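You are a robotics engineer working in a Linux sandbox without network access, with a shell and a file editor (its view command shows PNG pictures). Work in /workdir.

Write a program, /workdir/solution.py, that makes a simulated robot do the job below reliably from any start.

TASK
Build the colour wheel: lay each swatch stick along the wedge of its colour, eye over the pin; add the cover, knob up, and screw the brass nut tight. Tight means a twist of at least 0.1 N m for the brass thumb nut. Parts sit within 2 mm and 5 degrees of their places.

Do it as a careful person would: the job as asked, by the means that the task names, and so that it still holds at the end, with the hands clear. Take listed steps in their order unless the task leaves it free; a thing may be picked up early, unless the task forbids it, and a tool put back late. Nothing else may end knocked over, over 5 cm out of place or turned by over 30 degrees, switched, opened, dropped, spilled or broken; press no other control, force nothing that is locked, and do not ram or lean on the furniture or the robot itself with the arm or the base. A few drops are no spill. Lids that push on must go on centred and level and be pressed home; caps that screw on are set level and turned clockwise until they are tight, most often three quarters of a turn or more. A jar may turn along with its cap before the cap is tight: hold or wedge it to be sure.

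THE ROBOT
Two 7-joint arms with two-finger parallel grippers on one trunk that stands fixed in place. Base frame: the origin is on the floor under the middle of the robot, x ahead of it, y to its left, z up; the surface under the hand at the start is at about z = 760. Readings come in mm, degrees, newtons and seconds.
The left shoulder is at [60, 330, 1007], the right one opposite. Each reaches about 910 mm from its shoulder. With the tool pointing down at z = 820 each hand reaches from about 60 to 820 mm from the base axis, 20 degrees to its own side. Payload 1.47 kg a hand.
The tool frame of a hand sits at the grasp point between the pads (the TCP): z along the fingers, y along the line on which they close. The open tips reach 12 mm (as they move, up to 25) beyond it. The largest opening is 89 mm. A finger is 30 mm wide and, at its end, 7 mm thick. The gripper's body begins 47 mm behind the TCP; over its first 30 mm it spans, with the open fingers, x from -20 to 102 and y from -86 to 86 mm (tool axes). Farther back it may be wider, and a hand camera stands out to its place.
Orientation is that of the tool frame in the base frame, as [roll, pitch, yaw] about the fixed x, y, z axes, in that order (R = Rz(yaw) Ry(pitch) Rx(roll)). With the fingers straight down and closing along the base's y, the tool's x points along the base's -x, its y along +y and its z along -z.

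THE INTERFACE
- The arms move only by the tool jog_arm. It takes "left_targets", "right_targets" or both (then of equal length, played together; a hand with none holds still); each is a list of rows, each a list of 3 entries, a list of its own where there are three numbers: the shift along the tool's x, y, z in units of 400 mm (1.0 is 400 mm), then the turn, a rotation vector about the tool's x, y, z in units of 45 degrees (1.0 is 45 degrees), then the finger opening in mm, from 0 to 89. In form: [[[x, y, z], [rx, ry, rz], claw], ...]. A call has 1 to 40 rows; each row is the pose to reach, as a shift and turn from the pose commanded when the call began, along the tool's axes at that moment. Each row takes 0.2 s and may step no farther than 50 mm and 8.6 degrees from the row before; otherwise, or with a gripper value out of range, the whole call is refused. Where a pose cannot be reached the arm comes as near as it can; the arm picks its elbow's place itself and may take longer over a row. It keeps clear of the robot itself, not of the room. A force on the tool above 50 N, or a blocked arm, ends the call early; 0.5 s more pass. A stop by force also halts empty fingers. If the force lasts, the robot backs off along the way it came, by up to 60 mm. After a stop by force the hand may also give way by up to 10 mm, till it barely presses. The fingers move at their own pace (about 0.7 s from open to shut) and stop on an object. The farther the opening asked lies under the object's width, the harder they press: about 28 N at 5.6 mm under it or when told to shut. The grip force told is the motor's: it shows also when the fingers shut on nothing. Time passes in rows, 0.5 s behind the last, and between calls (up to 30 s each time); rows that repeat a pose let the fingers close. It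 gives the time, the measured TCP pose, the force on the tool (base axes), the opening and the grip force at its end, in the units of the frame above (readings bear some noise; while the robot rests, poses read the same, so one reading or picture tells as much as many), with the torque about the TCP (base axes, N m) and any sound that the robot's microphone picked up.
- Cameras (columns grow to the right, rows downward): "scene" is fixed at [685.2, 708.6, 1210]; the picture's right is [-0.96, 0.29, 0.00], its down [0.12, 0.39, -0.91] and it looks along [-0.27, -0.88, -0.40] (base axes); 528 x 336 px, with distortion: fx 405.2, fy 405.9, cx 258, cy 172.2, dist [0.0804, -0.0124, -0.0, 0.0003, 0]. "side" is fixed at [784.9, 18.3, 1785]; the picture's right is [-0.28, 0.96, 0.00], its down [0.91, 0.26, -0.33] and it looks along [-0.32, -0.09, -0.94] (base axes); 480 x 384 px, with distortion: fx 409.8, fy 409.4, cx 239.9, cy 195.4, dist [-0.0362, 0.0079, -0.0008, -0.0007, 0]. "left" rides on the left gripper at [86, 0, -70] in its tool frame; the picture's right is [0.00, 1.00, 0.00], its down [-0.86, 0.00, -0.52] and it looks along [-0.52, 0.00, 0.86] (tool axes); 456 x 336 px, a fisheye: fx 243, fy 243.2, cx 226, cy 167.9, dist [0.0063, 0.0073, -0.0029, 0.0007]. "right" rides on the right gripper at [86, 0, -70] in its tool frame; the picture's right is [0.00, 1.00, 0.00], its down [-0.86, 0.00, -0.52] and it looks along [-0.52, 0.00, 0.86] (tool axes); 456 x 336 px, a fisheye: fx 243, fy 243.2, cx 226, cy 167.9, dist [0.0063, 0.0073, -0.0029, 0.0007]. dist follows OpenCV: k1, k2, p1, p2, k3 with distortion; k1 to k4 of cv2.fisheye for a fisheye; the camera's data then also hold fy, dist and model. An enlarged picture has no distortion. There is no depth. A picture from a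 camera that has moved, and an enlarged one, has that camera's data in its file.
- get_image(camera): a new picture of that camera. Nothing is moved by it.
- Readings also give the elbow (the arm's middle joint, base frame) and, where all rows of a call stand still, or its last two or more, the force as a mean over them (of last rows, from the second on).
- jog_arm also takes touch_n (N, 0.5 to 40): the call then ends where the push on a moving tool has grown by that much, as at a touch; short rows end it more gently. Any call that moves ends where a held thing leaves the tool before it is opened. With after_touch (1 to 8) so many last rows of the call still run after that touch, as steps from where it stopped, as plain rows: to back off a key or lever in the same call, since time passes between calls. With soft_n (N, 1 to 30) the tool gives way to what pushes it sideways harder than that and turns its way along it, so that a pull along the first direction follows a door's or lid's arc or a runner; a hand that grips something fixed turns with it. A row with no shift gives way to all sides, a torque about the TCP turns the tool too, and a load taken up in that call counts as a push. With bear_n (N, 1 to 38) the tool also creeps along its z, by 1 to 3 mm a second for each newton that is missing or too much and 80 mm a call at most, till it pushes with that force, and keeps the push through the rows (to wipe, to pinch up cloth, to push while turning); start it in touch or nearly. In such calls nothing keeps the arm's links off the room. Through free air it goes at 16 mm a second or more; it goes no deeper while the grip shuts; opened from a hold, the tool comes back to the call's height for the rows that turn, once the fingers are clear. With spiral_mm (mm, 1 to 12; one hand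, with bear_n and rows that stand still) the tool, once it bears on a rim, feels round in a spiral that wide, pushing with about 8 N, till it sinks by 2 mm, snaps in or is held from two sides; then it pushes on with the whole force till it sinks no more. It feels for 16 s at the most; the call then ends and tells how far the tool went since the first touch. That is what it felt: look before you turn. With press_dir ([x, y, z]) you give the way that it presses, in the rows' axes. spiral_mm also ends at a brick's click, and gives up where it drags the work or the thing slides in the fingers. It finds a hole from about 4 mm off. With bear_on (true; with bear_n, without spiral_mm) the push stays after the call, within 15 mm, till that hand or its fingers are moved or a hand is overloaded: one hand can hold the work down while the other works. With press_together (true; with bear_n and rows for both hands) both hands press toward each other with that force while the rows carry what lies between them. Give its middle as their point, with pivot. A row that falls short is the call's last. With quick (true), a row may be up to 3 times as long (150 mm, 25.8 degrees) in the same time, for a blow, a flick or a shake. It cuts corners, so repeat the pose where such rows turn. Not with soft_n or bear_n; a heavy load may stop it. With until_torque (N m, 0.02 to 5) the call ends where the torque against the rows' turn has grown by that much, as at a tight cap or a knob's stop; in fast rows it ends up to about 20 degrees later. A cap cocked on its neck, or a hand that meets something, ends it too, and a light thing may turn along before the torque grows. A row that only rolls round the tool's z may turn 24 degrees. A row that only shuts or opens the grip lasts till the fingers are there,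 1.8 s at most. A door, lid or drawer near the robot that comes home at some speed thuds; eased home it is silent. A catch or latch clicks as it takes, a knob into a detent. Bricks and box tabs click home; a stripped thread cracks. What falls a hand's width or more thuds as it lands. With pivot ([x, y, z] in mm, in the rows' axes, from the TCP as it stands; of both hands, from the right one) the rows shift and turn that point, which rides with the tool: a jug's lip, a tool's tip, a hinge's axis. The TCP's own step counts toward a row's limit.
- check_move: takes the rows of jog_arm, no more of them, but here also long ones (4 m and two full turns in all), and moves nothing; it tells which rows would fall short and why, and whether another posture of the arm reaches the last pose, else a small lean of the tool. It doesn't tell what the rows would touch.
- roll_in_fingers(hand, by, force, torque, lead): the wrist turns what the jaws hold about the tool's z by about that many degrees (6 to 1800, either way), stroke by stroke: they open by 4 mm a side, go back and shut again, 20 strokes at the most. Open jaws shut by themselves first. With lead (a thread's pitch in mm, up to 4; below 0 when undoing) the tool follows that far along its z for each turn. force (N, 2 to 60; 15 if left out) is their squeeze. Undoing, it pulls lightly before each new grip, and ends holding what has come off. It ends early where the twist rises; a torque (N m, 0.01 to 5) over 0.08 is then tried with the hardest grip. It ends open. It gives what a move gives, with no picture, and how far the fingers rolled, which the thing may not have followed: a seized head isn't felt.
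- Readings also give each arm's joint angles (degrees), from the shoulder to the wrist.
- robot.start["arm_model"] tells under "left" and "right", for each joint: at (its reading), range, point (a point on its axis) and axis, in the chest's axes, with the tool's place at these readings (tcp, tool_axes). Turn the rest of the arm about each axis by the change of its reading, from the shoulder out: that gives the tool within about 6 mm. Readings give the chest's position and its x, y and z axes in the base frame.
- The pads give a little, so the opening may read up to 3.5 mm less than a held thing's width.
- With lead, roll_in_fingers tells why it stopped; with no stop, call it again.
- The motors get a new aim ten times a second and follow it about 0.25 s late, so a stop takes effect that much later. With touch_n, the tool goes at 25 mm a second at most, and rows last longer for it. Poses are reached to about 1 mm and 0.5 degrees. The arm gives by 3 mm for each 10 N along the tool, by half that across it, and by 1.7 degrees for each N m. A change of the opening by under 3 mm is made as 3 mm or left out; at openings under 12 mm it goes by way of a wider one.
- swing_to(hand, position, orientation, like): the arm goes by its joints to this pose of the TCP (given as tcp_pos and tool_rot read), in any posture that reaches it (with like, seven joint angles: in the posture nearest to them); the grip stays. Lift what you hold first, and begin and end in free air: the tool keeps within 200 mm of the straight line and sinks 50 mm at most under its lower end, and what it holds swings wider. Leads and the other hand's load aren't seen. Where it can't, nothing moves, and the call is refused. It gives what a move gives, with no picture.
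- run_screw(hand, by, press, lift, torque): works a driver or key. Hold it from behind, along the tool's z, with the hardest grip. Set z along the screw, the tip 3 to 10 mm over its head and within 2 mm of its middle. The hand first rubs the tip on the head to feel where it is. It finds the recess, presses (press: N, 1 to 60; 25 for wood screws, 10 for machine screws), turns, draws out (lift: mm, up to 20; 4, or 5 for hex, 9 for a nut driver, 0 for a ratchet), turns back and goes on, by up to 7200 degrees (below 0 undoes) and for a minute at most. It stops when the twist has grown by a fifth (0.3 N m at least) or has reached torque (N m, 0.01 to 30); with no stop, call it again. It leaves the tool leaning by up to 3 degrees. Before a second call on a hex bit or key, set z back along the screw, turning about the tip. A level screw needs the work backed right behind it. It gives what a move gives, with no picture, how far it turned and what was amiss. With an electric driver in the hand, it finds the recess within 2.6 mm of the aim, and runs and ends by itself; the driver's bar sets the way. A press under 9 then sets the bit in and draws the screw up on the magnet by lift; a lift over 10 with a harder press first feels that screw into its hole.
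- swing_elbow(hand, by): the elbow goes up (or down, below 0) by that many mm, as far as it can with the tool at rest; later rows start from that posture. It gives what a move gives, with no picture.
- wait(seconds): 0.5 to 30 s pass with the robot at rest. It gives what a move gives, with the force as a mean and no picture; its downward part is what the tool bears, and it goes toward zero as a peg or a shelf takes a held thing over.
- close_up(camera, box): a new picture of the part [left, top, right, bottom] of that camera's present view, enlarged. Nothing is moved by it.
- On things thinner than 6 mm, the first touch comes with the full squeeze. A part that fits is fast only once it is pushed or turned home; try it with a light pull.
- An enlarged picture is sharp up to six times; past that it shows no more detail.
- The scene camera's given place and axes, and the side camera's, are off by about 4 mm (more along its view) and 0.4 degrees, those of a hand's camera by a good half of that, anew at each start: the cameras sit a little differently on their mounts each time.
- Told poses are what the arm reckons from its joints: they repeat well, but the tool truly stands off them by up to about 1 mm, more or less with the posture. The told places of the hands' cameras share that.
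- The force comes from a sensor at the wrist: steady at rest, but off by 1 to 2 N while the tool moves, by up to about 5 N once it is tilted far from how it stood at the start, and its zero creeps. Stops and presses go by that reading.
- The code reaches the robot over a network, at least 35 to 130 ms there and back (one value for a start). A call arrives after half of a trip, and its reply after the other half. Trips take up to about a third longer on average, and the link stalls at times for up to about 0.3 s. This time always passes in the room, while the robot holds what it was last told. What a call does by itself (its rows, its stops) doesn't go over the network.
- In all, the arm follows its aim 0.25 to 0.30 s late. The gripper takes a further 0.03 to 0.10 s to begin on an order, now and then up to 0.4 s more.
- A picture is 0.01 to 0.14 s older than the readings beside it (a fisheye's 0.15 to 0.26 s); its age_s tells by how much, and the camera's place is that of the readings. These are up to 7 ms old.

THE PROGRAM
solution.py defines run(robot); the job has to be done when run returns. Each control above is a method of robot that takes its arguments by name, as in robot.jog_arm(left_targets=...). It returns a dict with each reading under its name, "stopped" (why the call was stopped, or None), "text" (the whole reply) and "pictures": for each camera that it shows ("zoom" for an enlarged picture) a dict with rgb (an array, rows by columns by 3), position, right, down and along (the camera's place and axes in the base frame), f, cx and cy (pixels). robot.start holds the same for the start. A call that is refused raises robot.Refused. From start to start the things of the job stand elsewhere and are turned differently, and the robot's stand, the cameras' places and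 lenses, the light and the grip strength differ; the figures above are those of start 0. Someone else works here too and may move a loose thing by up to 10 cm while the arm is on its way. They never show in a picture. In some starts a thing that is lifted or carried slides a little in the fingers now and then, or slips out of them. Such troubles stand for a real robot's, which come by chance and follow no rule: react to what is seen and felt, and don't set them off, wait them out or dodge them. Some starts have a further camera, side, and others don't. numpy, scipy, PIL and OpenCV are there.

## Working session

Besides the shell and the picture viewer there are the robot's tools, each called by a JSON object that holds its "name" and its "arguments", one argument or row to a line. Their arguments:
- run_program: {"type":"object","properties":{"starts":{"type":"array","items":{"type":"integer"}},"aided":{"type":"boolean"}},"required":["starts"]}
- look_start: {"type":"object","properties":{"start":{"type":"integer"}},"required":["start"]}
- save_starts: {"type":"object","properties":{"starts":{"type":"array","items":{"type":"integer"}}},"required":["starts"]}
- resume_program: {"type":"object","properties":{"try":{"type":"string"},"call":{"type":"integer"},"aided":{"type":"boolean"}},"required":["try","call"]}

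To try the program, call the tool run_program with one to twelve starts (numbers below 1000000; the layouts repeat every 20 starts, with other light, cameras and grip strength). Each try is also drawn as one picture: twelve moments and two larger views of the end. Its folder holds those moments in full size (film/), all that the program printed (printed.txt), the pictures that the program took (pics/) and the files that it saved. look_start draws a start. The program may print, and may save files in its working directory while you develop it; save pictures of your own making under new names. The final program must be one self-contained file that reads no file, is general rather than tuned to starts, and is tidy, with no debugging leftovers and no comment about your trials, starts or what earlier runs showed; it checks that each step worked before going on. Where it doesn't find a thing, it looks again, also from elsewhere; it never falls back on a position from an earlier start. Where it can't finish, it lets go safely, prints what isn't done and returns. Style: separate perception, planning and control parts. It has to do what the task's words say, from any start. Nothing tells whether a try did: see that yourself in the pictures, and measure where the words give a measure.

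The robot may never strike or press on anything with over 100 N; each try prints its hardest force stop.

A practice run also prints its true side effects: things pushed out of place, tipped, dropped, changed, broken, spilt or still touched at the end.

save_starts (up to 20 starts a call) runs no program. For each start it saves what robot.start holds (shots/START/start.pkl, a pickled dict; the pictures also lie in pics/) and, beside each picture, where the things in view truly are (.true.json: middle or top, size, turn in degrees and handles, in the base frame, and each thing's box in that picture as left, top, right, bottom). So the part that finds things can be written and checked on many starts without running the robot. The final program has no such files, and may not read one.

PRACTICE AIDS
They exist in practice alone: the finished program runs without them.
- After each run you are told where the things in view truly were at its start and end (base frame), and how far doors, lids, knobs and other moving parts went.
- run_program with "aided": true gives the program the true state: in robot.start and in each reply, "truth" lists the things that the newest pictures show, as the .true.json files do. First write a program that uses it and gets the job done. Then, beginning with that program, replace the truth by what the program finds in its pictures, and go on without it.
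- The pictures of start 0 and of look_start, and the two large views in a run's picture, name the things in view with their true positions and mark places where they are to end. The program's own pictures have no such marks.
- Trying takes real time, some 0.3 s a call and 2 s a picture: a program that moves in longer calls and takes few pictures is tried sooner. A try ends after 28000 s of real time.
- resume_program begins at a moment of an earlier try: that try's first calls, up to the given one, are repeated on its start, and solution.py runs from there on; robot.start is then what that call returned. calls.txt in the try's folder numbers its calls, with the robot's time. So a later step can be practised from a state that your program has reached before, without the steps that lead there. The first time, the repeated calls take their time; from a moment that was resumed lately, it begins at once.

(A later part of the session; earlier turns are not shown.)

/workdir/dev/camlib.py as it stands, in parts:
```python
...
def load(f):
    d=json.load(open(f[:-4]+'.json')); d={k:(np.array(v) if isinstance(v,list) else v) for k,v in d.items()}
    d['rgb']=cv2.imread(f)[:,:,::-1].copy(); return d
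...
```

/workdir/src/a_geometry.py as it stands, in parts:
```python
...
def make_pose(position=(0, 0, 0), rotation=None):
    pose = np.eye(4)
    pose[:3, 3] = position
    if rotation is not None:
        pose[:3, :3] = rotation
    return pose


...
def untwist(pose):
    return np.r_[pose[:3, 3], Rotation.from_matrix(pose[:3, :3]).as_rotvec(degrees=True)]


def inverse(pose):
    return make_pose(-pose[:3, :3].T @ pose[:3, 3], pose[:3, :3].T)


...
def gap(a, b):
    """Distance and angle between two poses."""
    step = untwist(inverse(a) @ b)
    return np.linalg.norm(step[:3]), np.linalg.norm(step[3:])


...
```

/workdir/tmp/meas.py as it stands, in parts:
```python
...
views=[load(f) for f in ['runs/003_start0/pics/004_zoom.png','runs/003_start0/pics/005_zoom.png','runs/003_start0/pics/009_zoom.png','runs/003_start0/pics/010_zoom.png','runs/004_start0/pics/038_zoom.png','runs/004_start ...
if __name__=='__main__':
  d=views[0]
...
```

```bash
cd /workdir; cat dev/p9.py; cat dev/showlog.py; cat dev/tile.py; cat dev/camlib.py; cat summ.py
```

```text
def run(robot):
    try: main(robot)
    finally: pickle.dump(LOG,open('log.pkl','wb'))
def reach(side,T):
    w=apply(T,[0,0,-247]); s=SHOULDER[side]; z=T[:3,2]; v=w-s; ax=v@z; rad=np.linalg.norm(v-ax*z)
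    return 645-np.hypot(ax,rad-76)
def eye_pose(side,target,dist,yaw,leans):
    for l in leans:
        T=cam_pose(target,dist,yaw,l)
        if reach(side,T)>8: return T
    return T
def main(robot):
    A=Arm(robot,'right'); L=Arm(robot,'left'); T=truth(robot.start)
    def tile(x,y):
        P=tool_pose((0,0,0),0,15); P[:3,3]=np.array([x,y,1180])-P[:3,:3]@MOUNT; return P
    L.swing(tile(660,300)); A.swing(tile(660,-480))
    for a,ys in ((L,(300,30)),(A,(-480,-200))):
        for y in ys:
            a.move(tile(660,y),opening=89); T.update(truth(a.snap('tile',[96,0,356,205])))
        a.move(tile(660,ys[0]),opening=50); a.snap('fingers',[146,165,306,275])
    T.update(truth(robot.get_image(camera='scene')))
    wc=np.array(T['colour wheel base']['centre']); wc[2]=780
    for a,names in ((A,['grey','brown']),(L,['black','white'])):
        home=a.aim.copy(); out=heading(wc-SHOULDER[a.side])
        for name in names:
            t=T[name+' swatch stick']; S=flat_pose(t['centre'],t['yaw'])@shift(-33)
            G=tool_pose((55.5,0,-2),180,15)@shift(z=-25.2)
            a.move(shift(z=45)@S@G,opening=28); a.snap('pregrasp',[141,65,311,225])
        mid=(np.array(T[('red' if a is A else 'black')+' swatch stick']['centre'])+T[('purple' if a is A else 'orange')+' swatch stick']['centre'])/2
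        for l in (5,50):
            a.move(cam_pose(mid,270,0,l),opening=89); a.snap('board',[96,100,356,215])
        # wheel from three rolls
        P=None
        for l in (5,15,25,35,45):
            P=tool_pose(wc+[0,0,0],out,l)@shift(z=-130)
            if reach(a.side,P)>10: break
        for r in (-70,0,70):
            a.move(P@turn('z',r),opening=89); a.snap('calib',[126,70,326,270])
        name='brass thumb nut' if a is A else 'round hub cover'
        if name in T:
            c=np.array(T[name]['centre']); o=heading(c-SHOULDER[a.side]); h=45 if a is A else 65
            a.move(shift(z=40)@a.aim)
            for dy,l in ((0,60),(0,31),(50,12)):
                P=cam_pose(c,200,o+dy,l)
                if reach(a.side,P)>5: a.move(P); a.snap(name.split()[-1],[226-h,168-h,226+h,168+h])
        a.move(shift(z=60)@a.aim); a.move(home)
    LOG.append(dict(tag='truth',T=T))
import sys,pickle,cv2,numpy as np
L=pickle.load(open(sys.argv[1],'rb')); cols=int(sys.argv[2]); sel=sys.argv[3:]
idx=[i for i,e in enumerate(L) if e['tag'] in sel or str(i) in sel] if sel else range(len(L))
ims=[]
for i in idx:
    im=L[i]['pic']['rgb'][:,:,::-1]; c=np.zeros((456,456,3),np.uint8); im=im[:456,:456]; c[:im.shape[0],:im.shape[1]]=im
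    cv2.putText(c,f"{i} {L[i]['tag']}",(3,14),0,0.5,(0,255,255),1); ims.append(c)
while len(ims)%cols: ims.append(np.zeros_like(ims[0]))
cv2.imwrite('tmp/a.png',np.vstack([np.hstack(ims[i:i+cols]) for i in range(0,len(ims),cols)]))
import sys,cv2,numpy as np
out=sys.argv[1]; cols=int(sys.argv[2]); fs=sys.argv[3:]
ims=[]
for f in fs:
    im=cv2.imread(f); h,w=im.shape[:2]
    c=np.zeros((456,456,3),np.uint8); s=min(456/h,456/w); im=cv2.resize(im,None,fx=s,fy=s,interpolation=cv2.INTER_AREA) if s!=1 else im
    c[:im.shape[0],:im.shape[1]]=im[:456,:456]; cv2.putText(c,f.split('/')[-1][:-4],(3,14),0,0.45,(0,255,255),1); ims.append(c)
while len(ims)%cols: ims.append(np.zeros_like(ims[0]))
cv2.imwrite(out,np.vstack([np.hstack(ims[i:i+cols]) for i in range(0,len(ims),cols)]))
import json, cv2, numpy as np
def load(f):
    d=json.load(open(f[:-4]+'.json')); d={k:(np.array(v) if isinstance(v,list) else v) for k,v in d.items()}
    d['rgb']=cv2.imread(f)[:,:,::-1].copy(); return d
def RM(d):
    R=np.array([d['right'],d['down'],d['along']]).T; u,_,v=np.linalg.svd(R); return u@v
def ray(d,u,v):
    r=RM(d)@np.array([(u-d['cx'])/d['f'],(v-d['cy'])/d['f'],1]); return r/np.linalg.norm(r)
def proj(d,P):
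    q=(np.atleast_2d(P)-d['position'])@RM(d); return np.c_[d['cx']+d['f']*q[:,0]/q[:,2],d['cy']+d['f']*q[:,1]/q[:,2]]
def onz(d,u,v,z):
    r=ray(d,u,v); return d['position']+r*(z-d['position'][2])/r[2]
def tri(obs):
    A=np.zeros((3,3));b=np.zeros(3)
    for d,u,v in obs:
        r=ray(d,u,v); M=np.eye(3)-np.outer(r,r); A+=M; b+=M@d['position']
    return np.linalg.solve(A,b)
def grid(f,out,box,s,step=10):
    im=cv2.imread(f); x0,y0,x1,y1=box
    M=np.array([[s,0,-x0*s],[0,s,-y0*s]],float)
    c=cv2.warpAffine(im,M,(int((x1-x0)*s),int((y1-y0)*s)),flags=cv2.INTER_CUBIC)
    for x in range(-(-x0//step)*step,x1,step):
        cv2.line(c,(int((x-x0)*s),0),(int((x-x0)*s),6),(0,255,255),1); cv2.putText(c,str(x),(int((x-x0)*s)-10,18),0,0.35,(0,255,255),1)
    for y in range(-(-y0//step)*step,y1,step):
        cv2.line(c,(0,int((y-y0)*s)),(6,int((y-y0)*s)),(0,255,255),1); cv2.putText(c,str(y),(8,int((y-y0)*s)+4),0,0.35,(0,255,255),1)
    cv2.imwrite(out,c)
import pickle, json, glob, numpy as np
for s in range(20):
    d=pickle.load(open(f'shots/{s}/start.pkl','rb'))
    T={}
    for f in glob.glob(f'shots/{s}/pics/*.true.json'):
        for t in json.load(open(f))['things']: T[t['name']]=t
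    print('==',s,list(d['pictures']),d['left_tcp_pos'],d['left_tool_rot'],d['right_tcp_pos'],d['right_tool_rot'],d['chest position'])
    for n,t in T.items():
        if 'stick' not in n: print('   ',n,t['centre'],t['size'],t['yaw'],t['tilt'],t['foot_top_z'])
    st=sorted([t for n,t in T.items() if 'stick' in n],key=lambda t:t['centre'][1])
    print('    ',' '.join(f"{t['name'].split()[0]}({t['centre'][0]:.0f},{t['centre'][1]:.0f},{t['yaw']:.0f})" for t in st), st[0]['size'])
```

```bash
cd /workdir; python - <<'E'
import pickle
L=pickle.load(open('runs/012_start1/log.pkl','rb'))
for i,e in enumerate(L): print(i,e['tag'],e.get('side'),e['pic']['rgb'].shape if 'pic' in e else '', round(e['pic']['f']) if 'pic' in e else '')
print(L[0]['pic'].keys())
for k,v in L[-1]['T'].items(): print(k,v)
E
sed -i 's/for i,e in enumerate(L) if e/for i,e in enumerate(L) if "pic" in e if e/; s/else range(len(L))/else [i for i,e in enumerate(L) if "pic" in e]/' dev/showlog.py; python dev/showlog.py runs/012_start1/log.pkl 4 0 1 2 3 4 5 6 7 8 9 10 11
```

```text
0 tile left (456, 456, 3) 316
1 tile left (456, 456, 3) 316
2 fingers left (456, 456, 3) 623
3 tile right (456, 456, 3) 316
4 tile right (456, 456, 3) 316
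5 fingers right (456, 456, 3) 623
6 pregrasp right (456, 456, 3) 587
7 pregrasp right (456, 456, 3) 587
8 board right (456, 456, 3) 374
9 board right (456, 456, 3) 374
10 calib right (456, 456, 3) 490
11 calib right (456, 456, 3) 490
12 calib right (456, 456, 3) 490
13 nut right (456, 456, 3) 1203
14 nut right (456, 456, 3) 1203
15 nut right (456, 456, 3) 1203
16 pregrasp left (456, 456, 3) 587
17 pregrasp left (456, 456, 3) 587
18 board left (456, 456, 3) 374
19 board left (456, 456, 3) 374
20 calib left (456, 456, 3) 490
21 calib left (456, 456, 3) 490
22 calib left (456, 456, 3) 490
23 cover left (456, 456, 3) 812
24 cover left (456, 456, 3) 812
25 cover left (456, 456, 3) 812
26 truth None  
dict_keys(['position', 'right', 'down', 'along', 'f', 'cx', 'cy', 'age_s', 'rgb'])
colour wheel base {'name': 'colour wheel base', 'centre': [581.0, -168.0, 787.0], 'size': [135.0, 135.0, 53.0], 'yaw': 170.0, 'tilt': 0, 'foot_top_z': [760.0, 813.0]}
red swatch stick {'name': 'red swatch stick', 'centre': [513.0, -445.0, 778.0], 'size': [77.0, 15.0, 4.0], 'yaw': 164.0, 'tilt': 0, 'foot_top_z': [776.0, 780.0]}
orange swatch stick {'name': 'orange swatch stick', 'centre': [508.0, 96.0, 778.0], 'size': [77.0, 15.0, 4.0], 'yaw': 175.0, 'tilt': 0, 'foot_top_z': [776.0, 780.0]}
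yellow swatch stick {'name': 'yellow swatch stick', 'centre': [547.0, -330.0, 778.0], 'size': [77.0, 15.0, 4.0], 'yaw': 164.0, 'tilt': 0, 'foot_top_z': [776.0, 780.0]}
green swatch stick {'name': 'green swatch stick', 'centre': [501.0, 16.0, 778.0], 'size': [77.0, 15.0, 4.0], 'yaw': 175.0, 'tilt': 0, 'foot_top_z': [776.0, 780.0]}
teal swatch stick {'name': 'teal swatch stick', 'centre': [491.0, -522.0, 778.0], 'size': [77.0, 15.0, 4.0], 'yaw': 164.0, 'tilt': 0, 'foot_top_z': [776.0, 780.0]}
blue swatch stick {'name': 'blue swatch stick', 'centre': [516.0, 175.0, 778.0], 'size': [77.0, 15.0, 4.0], 'yaw': 175.0, 'tilt': 0, 'foot_top_z': [776.0, 780.0]}
purple swatch stick {'name': 'purple swatch stick', 'centre': [524.0, -407.0, 778.0], 'size': [77.0, 15.0, 4.0], 'yaw': 164.0, 'tilt': 0, 'foot_top_z': [776.0, 780.0]}
pink swatch stick {'name': 'pink swatch stick', 'centre': [497.0, -24.0, 778.0], 'size': [77.0, 15.0, 4.0], 'yaw': 175.0, 'tilt': 0, 'foot_top_z': [776.0, 780.0]}
white swatch stick {'name': 'white swatch stick', 'centre': [512.0, 135.0, 778.0], 'size': [77.0, 15.0, 4.0], 'yaw': 175.0, 'tilt': 0, 'foot_top_z': [776.0, 780.0]}
grey swatch stick {'name': 'grey swatch stick', 'centre': [502.0, -483.0, 778.0], 'size': [77.0, 15.0, 4.0], 'yaw': 164.0, 'tilt': 0, 'foot_top_z': [776.0, 780.0]}
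black swatch stick {'name': 'black swatch stick', 'centre': [505.0, 56.0, 778.0], 'size': [77.0, 15.0, 4.0], 'yaw': 175.0, 'tilt': 0, 'foot_top_z': [776.0, 780.0]}
brown swatch stick {'name': 'brown swatch stick', 'centre': [536.0, -368.0, 778.0], 'size': [77.0, 15.0, 4.0], 'yaw': 164.0, 'tilt': 0, 'foot_top_z': [776.0, 780.0]}
round hub cover {'name': 'round hub cover', 'centre': [602.0, 100.0, 777.0], 'size': [64.0, 64.0, 19.0], 'yaw': 9.0, 'tilt': 0, 'foot_top_z': [768.0, 787.0]}
brass thumb nut {'name': 'brass thumb nut', 'centre': [643.0, -442.0, 771.0], 'size': [26.0, 26.0, 13.0], 'yaw': 86.0, 'tilt': 23, 'foot_top_z': [759.0, 783.0]}
left colour wheel parts board {'name': 'left colour wheel parts board', 'centre': [536.0, 73.0, 768.0], 'size': [250.0, 170.0, 16.0], 'yaw': -95.0, 'tilt': 0, 'foot_top_z': [760.0, 776.0]}
right colour wheel parts board {'name': 'right colour wheel parts board', 'centre': [547.0, -434.0, 768.0], 'size': [250.0, 170.0, 16.0], 'yaw': -106.0, 'tilt': 0, 'foot_top_z': [760.0, 776.0]}
electric nail file switch {'name': 'electric nail file switch', 'centre': [725.0, 365.0, 785.0], 'handles': [[728.0, 365.0, 789.0]], 'moves': 'turns', 'axis': [0.0, 1.0, 0.0], 'pivot': [725.0, 365.0, 783.0], 'now': -12.0, 'shut_open': [-12.0, 12.0]}
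```

View /workdir/tmp/a.png

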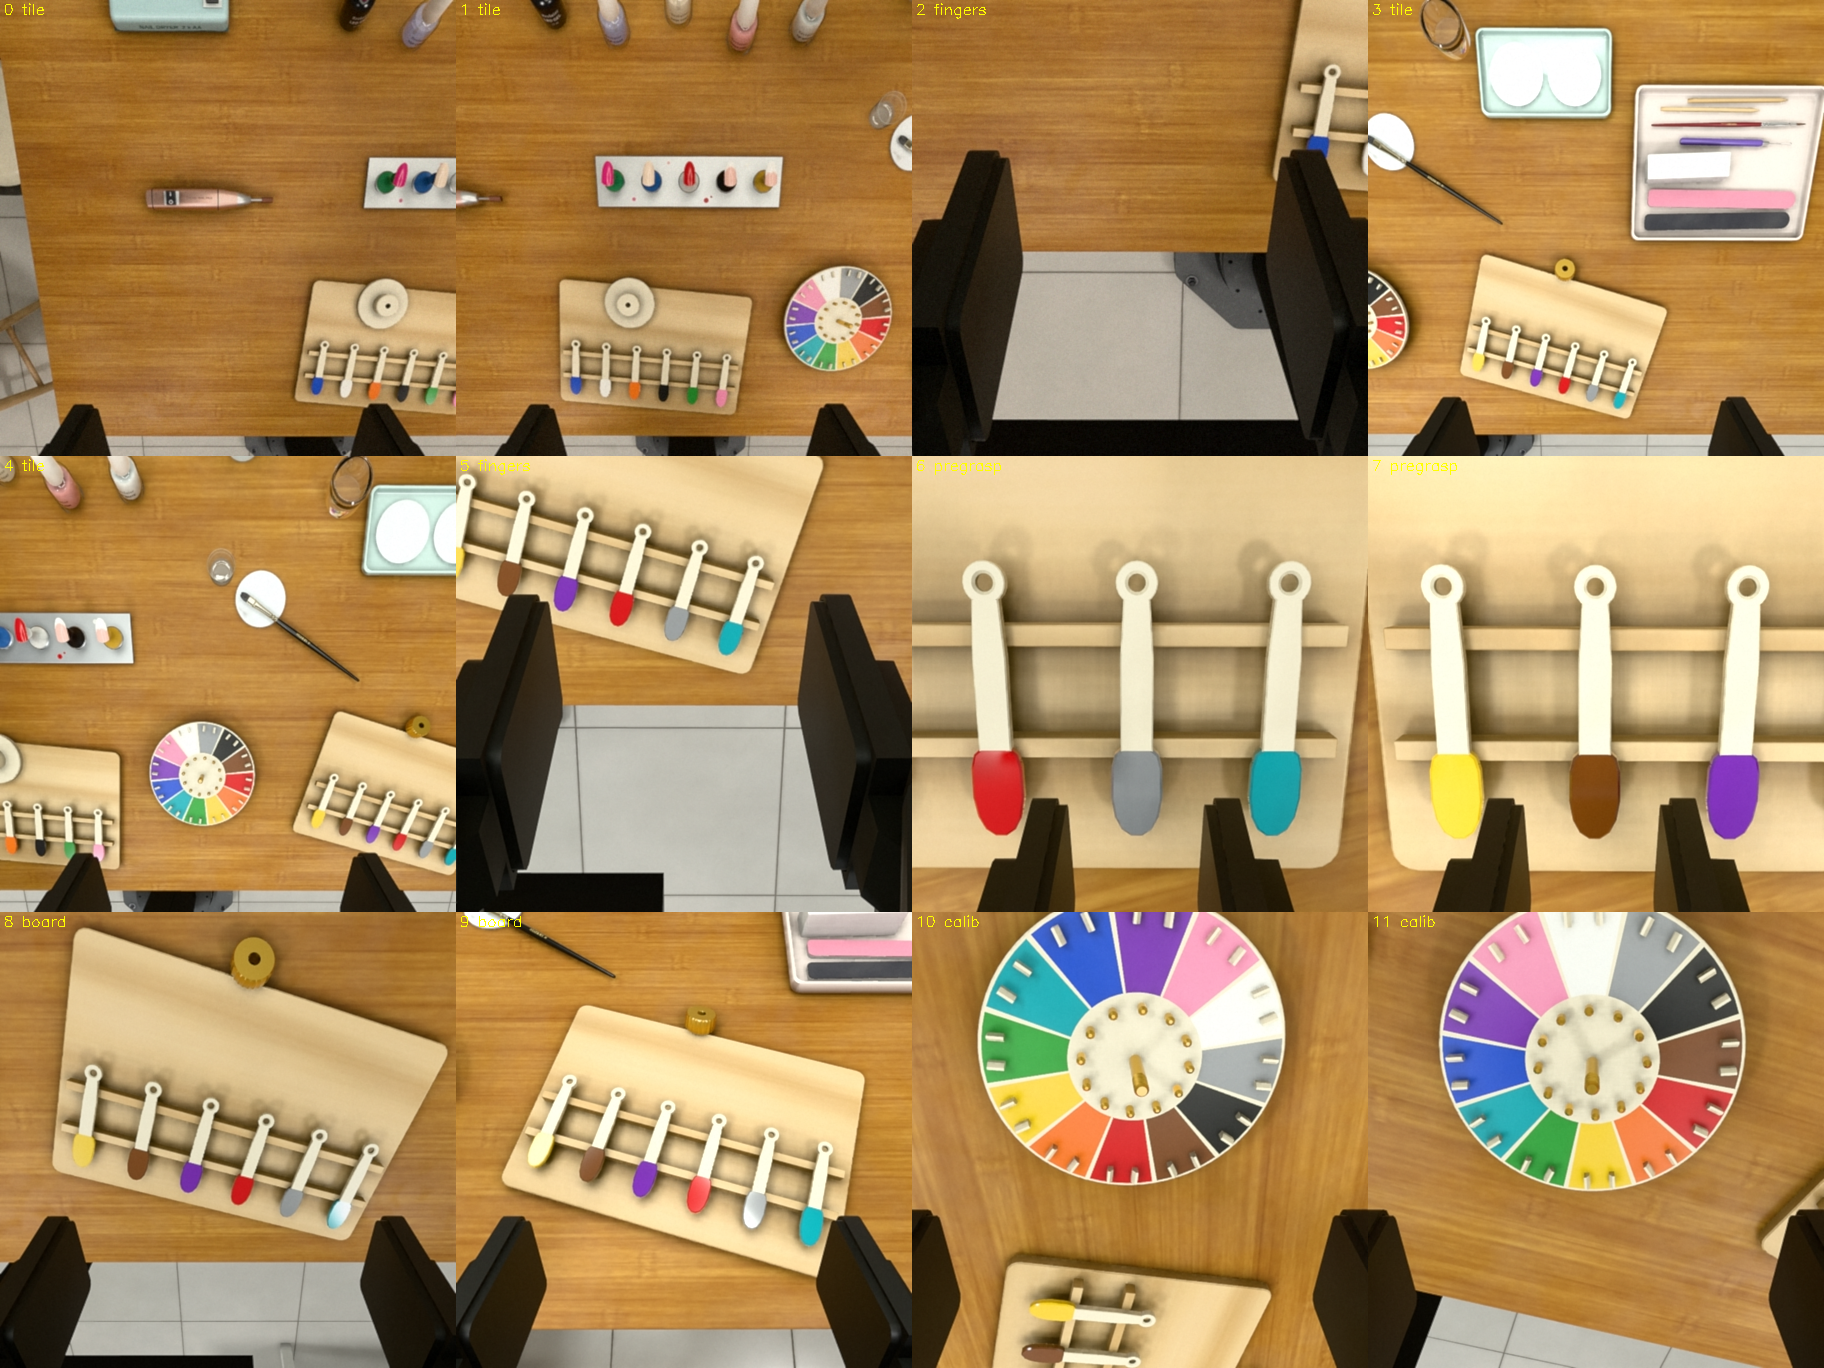

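```bash
cd /workdir; cat > dev/sheet.py <<'E'
import sys,pickle,cv2,numpy as np,glob
def logs():
    out={}
    for f in glob.glob('runs/012_start*/log.pkl'):
        out[int(f.split('start')[1].split('/')[0])]=pickle.load(open(f,'rb'))
    return dict(sorted(out.items()))
def sheet(ims,cols,size=None,out='tmp/a.png',labels=None):
    o=[]
    for i,im in enumerate(ims):
        im=np.ascontiguousarray(np.clip(im,0,255).astype(np.uint8))
        if im.ndim==2: im=np.dstack([im]*3)
        im=im[:,:,::-1]
        s=size or 456; c=np.zeros((s,s,3),np.uint8); k=min(s/im.shape[0],s/im.shape[1])
        if k!=1: im=cv2.resize(im,None,fx=k,fy=k,interpolation=cv2.INTER_AREA if k<1 else cv2.INTER_CUBIC)
        c[:min(s,im.shape[0]),:min(s,im.shape[1])]=im[:s,:s]
        if labels: cv2.putText(c,str(labels[i]),(3,14),0,0.5,(0,255,255),1)
        o.append(c)
    while len(o)%cols: o.append(np.zeros_like(o[0]))
    cv2.imwrite(out,np.vstack([np.hstack(o[i:i+cols]) for i in range(0,len(o),cols)]))
if __name__=='__main__':
    tag=sys.argv[1]; cols=int(sys.argv[2]); size=int(sys.argv[3])
    ims=[];lab=[]
    for s,L in logs().items():
        for i,e in enumerate(L):
            if e['tag']==tag: ims.append(e['pic']['rgb']); lab.append(f'{s}:{i}')
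    sheet(ims,cols,size,labels=lab)
E
python dev/sheet.py nut 7 260; cp tmp/a.png tmp/b.png; python dev/sheet.py cover 7 260
```

```text
(no output)
```

View /workdir/tmp/b.png

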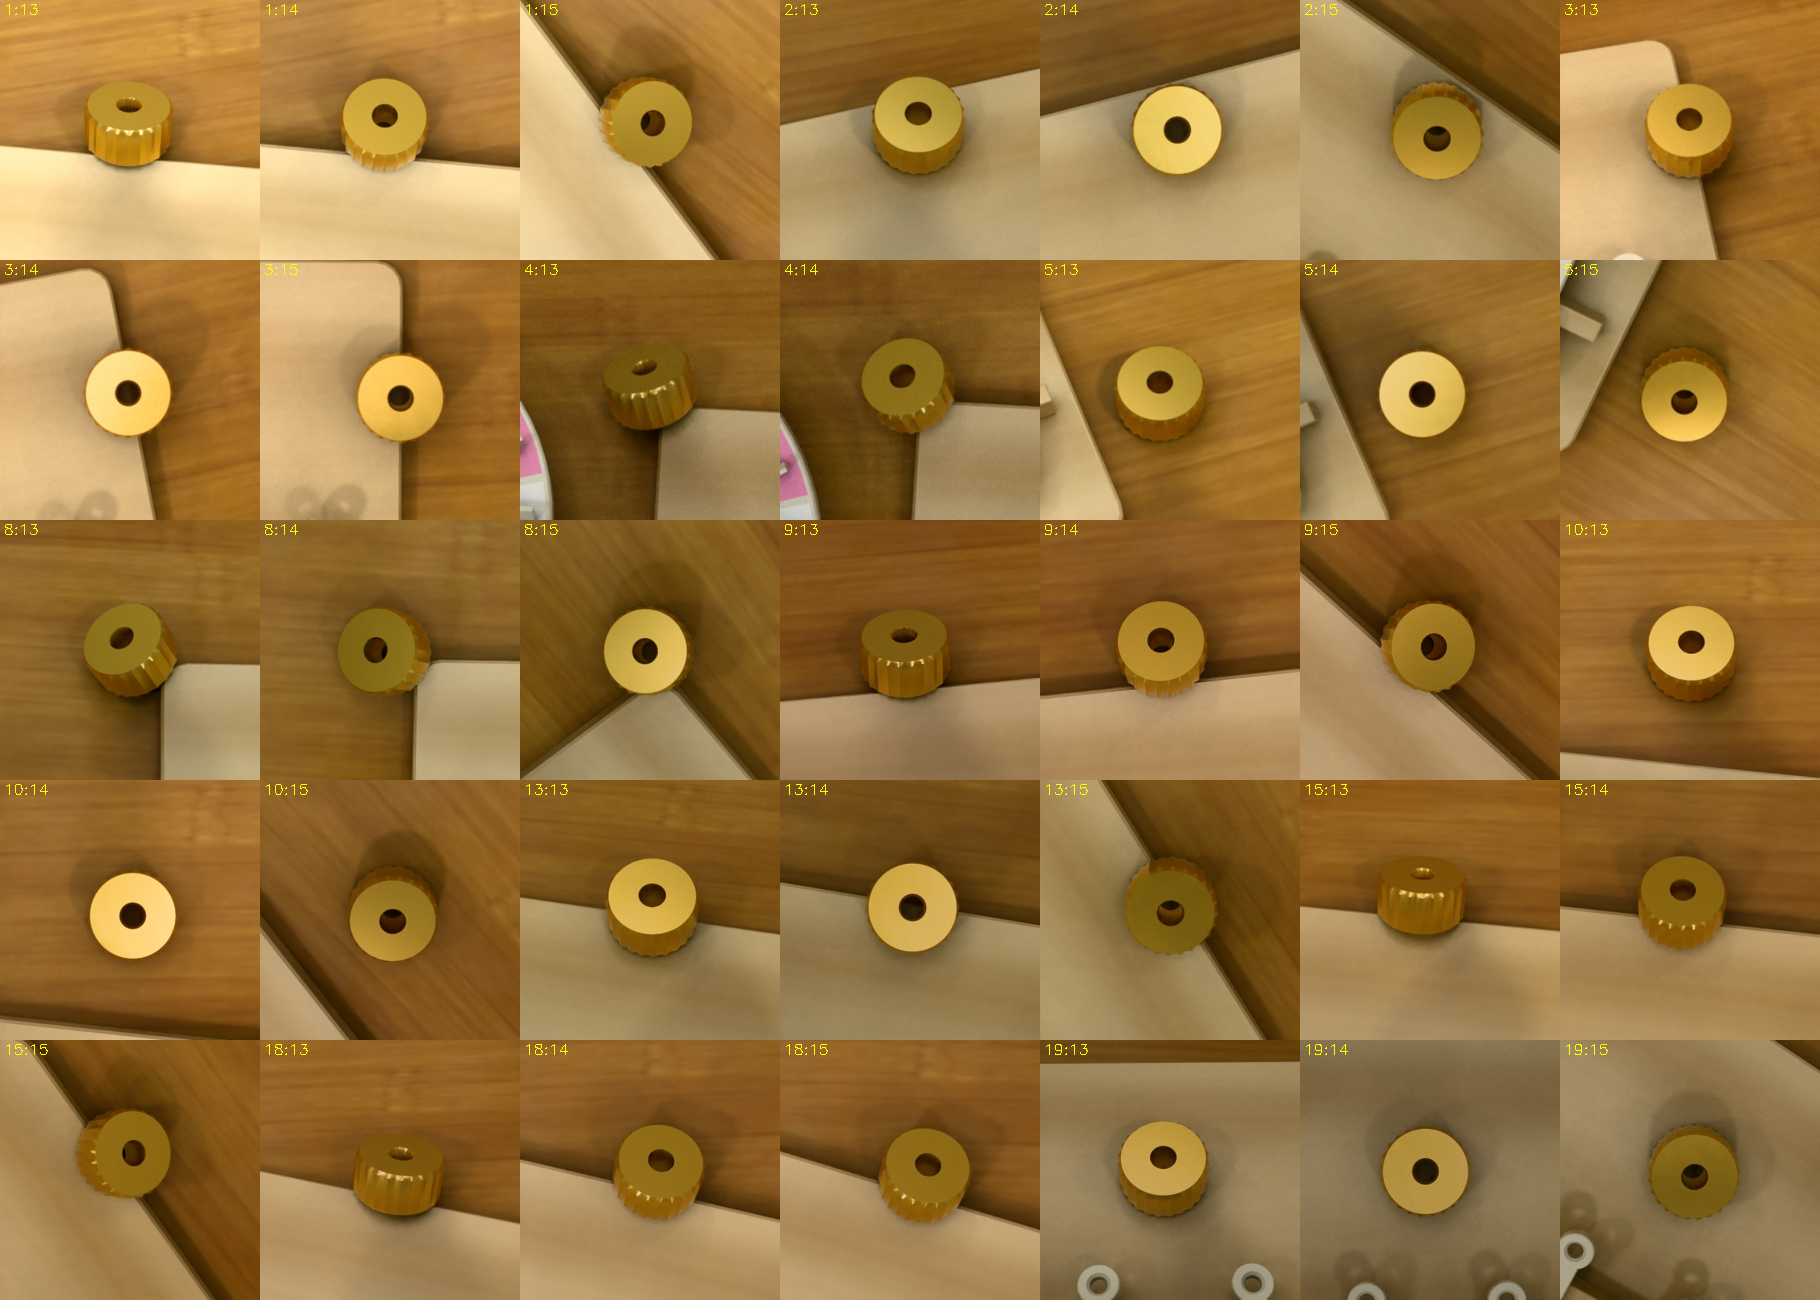

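View /workdir/tmp/a.png

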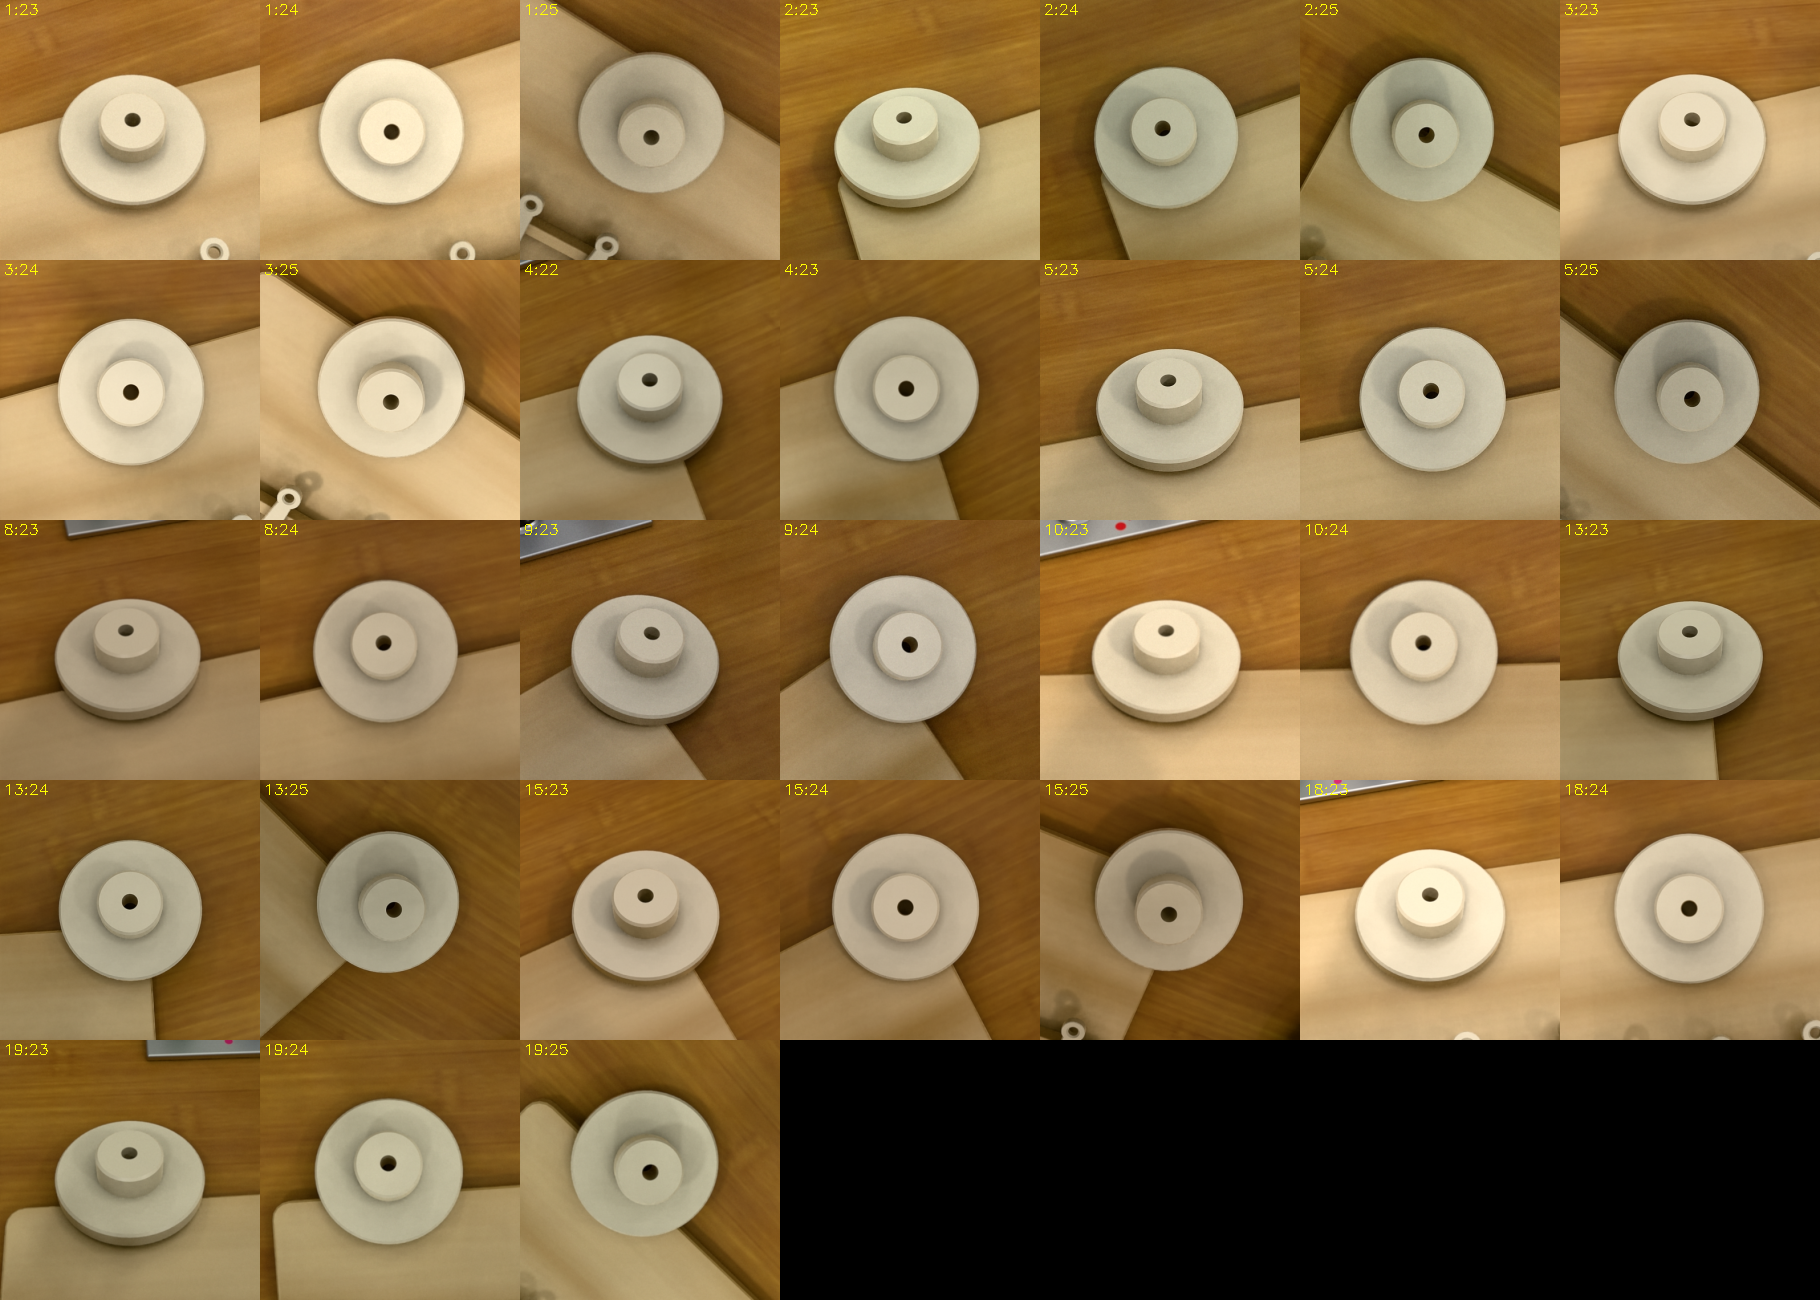

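```bash
cd /workdir; cat > dev/t1.py <<'E'
import sys; sys.path.insert(0,'dev'); sys.path.insert(0,'src')
from a_geometry import *
from sheet import *
np.set_printoptions(precision=2,suppress=True,linewidth=160)
LL=logs()
def campose(p):
    R=np.array([p['right'],p['down'],p['along']]).T; u,_,v=np.linalg.svd(R); return make_pose(p['position'],u@v)
N=make_pose((86,0,-70),np.array([[0,1,0],[-0.856,0,-0.517],[-0.517,0,0.856]]).T); u,_,v=np.linalg.svd(N[:3,:3]); N[:3,:3]=u@v
for s in (1,2):
  for e in LL[s]:
    if 'pic' in e:
        M=inverse(e['pose'])@campose(e['pic']); print(s,e['tag'],e['side'],e['box'],M[:3,3],untwist(inverse(N)@M)[3:],e['pic']['f'],e['pic']['cx'],e['pic']['cy'],e['width'], np.array(gap(e['pose'],e['aim'])))
print(LL[1][0]['pic']['right'],LL[1][0]['pic']['position'])
import pickle
for s in range(6):
    d=pickle.load(open(f'shots/{s}/start.pkl','rb'))
    for side in('left','right'):
        p=d['pictures'][side]; T=make_pose(d[side+'_tcp_pos'],Rotation.from_euler('xyz',d[side+'_tool_rot'],degrees=True).as_matrix())
        M=inverse(T)@campose(p); print(s,side,M[:3,3],untwist(inverse(N)@M)[3:],{k:p[k] for k in p if k not in('rgb','position','right','down','along')})
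E
python dev/t1.py
```

```text
1 tile left [96, 0, 356, 205] [ 86.    -0.36 -69.82] [ 0.01 -0.02  0.09] 316.3 227.8 348.1 88.8 [0.37 0.2 ]
1 tile left [96, 0, 356, 205] [ 86.34  -0.71 -69.94] [-0.   -0.03 -0.01] 316.3 227.8 348.1 88.8 [0.75 0.1 ]
1 fingers left [146, 165, 306, 275] [ 86.19  -0.18 -69.77] [ 0.01 -0.08  0.03] 623.4 227.8 79.0 49.9 [0.46 0.1 ]
1 tile right [96, 0, 356, 205] [ 85.29   0.51 -70.19] [ 0.06 -0.02 -0.04] 316.3 227.8 348.1 88.8 [0.47 0.22]
1 tile right [96, 0, 356, 205] [ 85.29   1.22 -70.61] [ 0.05 -0.03  0.08] 316.3 227.8 348.1 88.8 [0.66 0.28]
1 fingers right [146, 165, 306, 275] [ 85.24   0.81 -70.41] [ 0.06 -0.03 -0.01] 623.4 227.8 79.0 49.9 [0.31 0.22]
1 pregrasp right [141, 65, 311, 225] [ 85.56   0.83 -70.47] [ 0.04 -0.07  0.02] 586.8 227.8 292.6 28.1 [0.32 0.14]
1 pregrasp right [141, 65, 311, 225] [ 85.32   0.79 -70.43] [ 0.05 -0.05 -0.  ] 586.8 227.8 292.6 28.1 [0.31 0.14]
1 board right [96, 100, 356, 215] [ 85.41   0.86 -70.26] [ 0.02 -0.01  0.03] 374.5 227.8 246.6 88.8 [0.63 0.17]
1 board right [96, 100, 356, 215] [ 85.54   0.85 -70.59] [0.04 0.01 0.05] 374.5 227.8 246.6 88.8 [0.35 0.24]
1 calib right [126, 70, 326, 270] [ 84.77  -0.63 -70.26] [-0.04  0.04  0.12] 490.3 227.8 222.4 88.8 [0.55 0.15]
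1 calib right [126, 70, 326, 270] [ 85.04   0.47 -70.46] [0.03 0.03 0.03] 490.3 227.8 222.4 88.8 [0.17 0.11]
1 calib right [126, 70, 326, 270] [ 86.04   0.57 -70.25] [ 0.06 -0.02  0.02] 490.3 227.8 222.4 88.8 [0.36 0.1 ]
1 nut right [181, 123, 271, 213] [ 85.56   0.7  -70.34] [0.06 0.02 0.1 ] 1203.2 227.8 227.4 88.8 [0.21 0.32]
1 nut right [181, 123, 271, 213] [ 85.55   0.87 -70.35] [ 0.05 -0.    0.03] 1203.2 227.8 227.4 88.8 [0.49 0.2 ]
1 nut right [181, 123, 271, 213] [ 84.82   0.47 -70.59] [0.02 0.   0.1 ] 1203.2 227.8 227.4 88.8 [0.96 0.15]
1 pregrasp left [141, 65, 311, 225] [ 86.06  -0.4  -69.9 ] [ 0.08 -0.03 -0.02] 586.8 227.8 292.6 28.1 [0.94 0.22]
1 pregrasp left [141, 65, 311, 225] [ 85.77  -0.26 -69.97] [ 0.08 -0.04  0.05] 586.8 227.8 292.6 28.1 [0.23 0.26]
1 board left [96, 100, 356, 215] [ 86.16  -0.6  -69.92] [ 0.04 -0.05  0.01] 374.5 227.8 246.6 88.8 [0.66 0.24]
1 board left [96, 100, 356, 215] [ 85.55  -0.2  -69.81] [0.07 0.03 0.08] 374.5 227.8 246.6 88.8 [0.23 0.29]
1 calib left [126, 70, 326, 270] [ 86.3   -0.08 -70.08] [-0.   -0.07  0.05] 490.3 227.8 222.4 88.8 [0.33 0.24]
1 calib left [126, 70, 326, 270] [ 85.88  -0.65 -70.02] [-0.02 -0.04  0.07] 490.3 227.8 222.4 88.8 [0.41 0.14]
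1 calib left [126, 70, 326, 270] [ 84.99  -0.14 -70.19] [ 0.   -0.05 -0.04] 490.3 227.8 222.4 88.8 [0.55 0.26]
1 cover left [161, 103, 291, 233] [ 85.57  -0.75 -69.78] [ 0.05 -0.04  0.03] 811.9 227.8 227.6 88.8 [0.19 0.11]
1 cover left [161, 103, 291, 233] [ 85.31  -0.48 -69.6 ] [ 0.06 -0.05  0.01] 811.9 227.8 227.6 88.8 [0.81 0.2 ]
1 cover left [161, 103, 291, 233] [ 85.77  -0.15 -69.89] [ 0.07 -0.01  0.12] 811.9 227.8 227.6 88.8 [0.15 0.21]
2 tile left [96, 0, 356, 205] [ 86.39  -0.19 -69.91] [0.06 0.02 0.02] 316.3 227.8 348.1 88.8 [0.41 0.19]
2 tile left [96, 0, 356, 205] [ 86.31  -0.79 -69.62] [ 0.07  0.02 -0.02] 316.3 227.8 348.1 88.8 [0.26 0.19]
2 fingers left [146, 165, 306, 275] [ 86.03  -0.59 -69.7 ] [0.07 0.03 0.03] 623.4 227.8 79.0 50.0 [0.42 0.19]
2 tile right [96, 0, 356, 205] [ 84.85   0.61 -70.76] [ 0.03 -0.03  0.04] 316.3 227.8 348.1 88.8 [0.31 0.14]
2 tile right [96, 0, 356, 205] [ 84.56   0.41 -70.84] [ 0.04 -0.04  0.05] 316.3 227.8 348.1 88.8 [0.09 0.14]
2 fingers right [146, 165, 306, 275] [ 84.7    0.81 -70.59] [ 0.01 -0.02  0.03] 623.4 227.8 79.0 50.0 [0.22 0.14]
2 pregrasp right [141, 65, 311, 225] [ 84.32   0.55 -70.48] [0.09 0.01 0.02] 586.8 227.8 292.6 28.0 [0.3  0.29]
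2 pregrasp right [141, 65, 311, 225] [ 84.68   0.82 -70.79] [ 0.02 -0.03  0.  ] 586.8 227.8 292.6 28.0 [0.59 0.14]
2 board right [96, 100, 356, 215] [ 84.63   0.66 -70.42] [ 0.   -0.04  0.05] 374.5 227.8 246.6 88.8 [0.41 0.22]
2 board right [96, 100, 356, 215] [ 84.83   0.72 -70.8 ] [0.06 0.01 0.05] 374.5 227.8 246.6 88.8 [0.61 0.17]
2 calib right [126, 70, 326, 270] [ 84.69  -1.17 -70.36] [0.02 0.01 0.1 ] 490.3 227.8 222.4 88.8 [0.69 0.18]
2 calib right [126, 70, 326, 270] [ 84.27   0.46 -70.2 ] [0.04 0.02 0.03] 490.3 227.8 222.4 88.8 [0.67 0.23]
2 calib right [126, 70, 326, 270] [ 86.08   1.6  -70.1 ] [-0.01 -0.04 -0.04] 490.3 227.8 222.4 88.8 [0.49 0.14]
2 nut right [181, 123, 271, 213] [ 85.25   0.74 -71.08] [0.04 0.02 0.04] 1203.2 227.8 227.4 88.8 [0.65 0.22]
2 nut right [181, 123, 271, 213] [ 84.82   0.84 -70.67] [ 0.08 -0.01 -0.  ] 1203.2 227.8 227.4 88.8 [0.18 0.14]
2 nut right [181, 123, 271, 213] [ 84.65  -0.13 -70.46] [0.03 0.06 0.07] 1203.2 227.8 227.4 88.8 [0.24 0.24]
2 pregrasp left [141, 65, 311, 225] [ 85.85  -0.36 -69.55] [ 0.04 -0.03 -0.  ] 586.8 227.8 292.6 28.0 [0.39 0.2 ]
2 pregrasp left [141, 65, 311, 225] [ 85.93  -0.16 -69.53] [ 0.04 -0.03  0.01] 586.8 227.8 292.6 28.0 [0.34 0.2 ]
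2 board left [96, 100, 356, 215] [ 86.28  -0.48 -69.78] [0.03 0.01 0.01] 374.5 227.8 246.6 88.8 [0.53 0.18]
2 board left [96, 100, 356, 215] [ 85.76  -0.05 -69.23] [0.01 0.   0.03] 374.5 227.8 246.6 88.8 [0.25 0.22]
2 calib left [126, 70, 326, 270] [ 86.44  -0.28 -69.68] [-0.   -0.    0.07] 490.3 227.8 222.4 88.8 [0.55 0.22]
2 calib left [126, 70, 326, 270] [ 85.7   -0.86 -69.68] [ 0.03  0.01 -0.01] 490.3 227.8 222.4 88.8 [0.35 0.24]
2 calib left [126, 70, 326, 270] [ 85.02  -0.1  -69.9 ] [ 0.01 -0.11  0.04] 490.3 227.8 222.4 88.8 [0.32 0.23]
2 cover left [161, 103, 291, 233] [ 85.34  -0.53 -69.38] [ 0.02 -0.01  0.02] 811.9 227.8 227.6 88.8 [0.41 0.08]
2 cover left [161, 103, 291, 233] [ 85.69  -0.68 -69.46] [0.09 0.03 0.04] 811.9 227.8 227.6 88.8 [0.51 0.25]
2 cover left [161, 103, 291, 233] [ 86.38   0.16 -69.66] [ 0.06 -0.02  0.06] 811.9 227.8 227.6 88.8 [0.68 0.04]
[-0. -1.  0.] [ 660.3  300.6 1180.1]
0 left [ 86.48   0.4  -69.75] [-0.09 -0.01 -0.02] {'f': 243.0, 'cx': 226.0, 'cy': 167.9, 'fy': 243.2, 'dist': array([ 0.01,  0.01, -0.  ,  0.  ]), 'model': 'fisheye', 'age_s': 0.236}
0 right [ 84.6  -0.9 -70.3] [-0.17  0.03  0.05] {'f': 243.0, 'cx': 226.0, 'cy': 167.9, 'fy': 243.2, 'dist': array([ 0.01,  0.01, -0.  ,  0.  ]), 'model': 'fisheye', 'age_s': 0.218}
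1 left [ 85.73   0.2  -69.95] [-0.09 -0.02 -0.01] {'f': 243.0, 'cx': 226.0, 'cy': 167.9, 'fy': 243.2, 'dist': array([ 0.01,  0.01, -0.  ,  0.  ]), 'model': 'fisheye', 'age_s': 0.183}
1 right [ 86.1  -0.9 -70.6] [-0.03 -0.04  0.08] {'f': 243.0, 'cx': 226.0, 'cy': 167.9, 'fy': 243.2, 'dist': array([ 0.01,  0.01, -0.  ,  0.  ]), 'model': 'fisheye', 'age_s': 0.213}
2 left [ 85.    0.5 -69.9] [-0.05 -0.01  0.05] {'f': 243.0, 'cx': 226.0, 'cy': 167.9, 'fy': 243.2, 'dist': array([ 0.01,  0.01, -0.  ,  0.  ]), 'model': 'fisheye', 'age_s': 0.199}
2 right [ 86.8   -0.65 -70.  ] [-0.09 -0.02 -0.  ] {'f': 243.0, 'cx': 226.0, 'cy': 167.9, 'fy': 243.2, 'dist': array([ 0.01,  0.01, -0.  ,  0.  ]), 'model': 'fisheye', 'age_s': 0.213}
3 left [ 86.2   0.  -69.9] [-0.18 -0.05 -0.01] {'f': 243.0, 'cx': 226.0, 'cy': 167.9, 'fy': 243.2, 'dist': array([ 0.01,  0.01, -0.  ,  0.  ]), 'model': 'fisheye', 'age_s': 0.187}
3 right [ 84.6  -0.3 -70.3] [-0.17 -0.03 -0.07] {'f': 243.0, 'cx': 226.0, 'cy': 167.9, 'fy': 243.2, 'dist': array([ 0.01,  0.01, -0.  ,  0.  ]), 'model': 'fisheye', 'age_s': 0.202}
4 left [ 86.2    0.48 -69.7 ] [-0.01  0.03 -0.01] {'f': 243.0, 'cx': 226.0, 'cy': 167.9, 'fy': 243.2, 'dist': array([ 0.01,  0.01, -0.  ,  0.  ]), 'model': 'fisheye', 'age_s': 0.216}
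4 right [ 84.4  -0.3 -70.3] [-0.03  0.01 -0.05] {'f': 243.0, 'cx': 226.0, 'cy': 167.9, 'fy': 243.2, 'dist': array([ 0.01,  0.01, -0.  ,  0.  ]), 'model': 'fisheye', 'age_s': 0.192}
5 left [ 86.4   0.  -69.6] [-0.01 -0.05 -0.01] {'f': 243.0, 'cx': 226.0, 'cy': 167.9, 'fy': 243.2, 'dist': array([ 0.01,  0.01, -0.  ,  0.  ]), 'model': 'fisheye', 'age_s': 0.166}
5 right [ 84.48   0.15 -70.35] [ 0.03 -0.01 -0.05] {'f': 243.0, 'cx': 226.0, 'cy': 167.9, 'fy': 243.2, 'dist': array([ 0.01,  0.01, -0.  ,  0.  ]), 'model': 'fisheye', 'age_s': 0.189}
```

```bash
cd /workdir; python dev/showlog.py runs/006_start0/log.pkl 4 lifted hover14 down after
```

```text
(no output)
```

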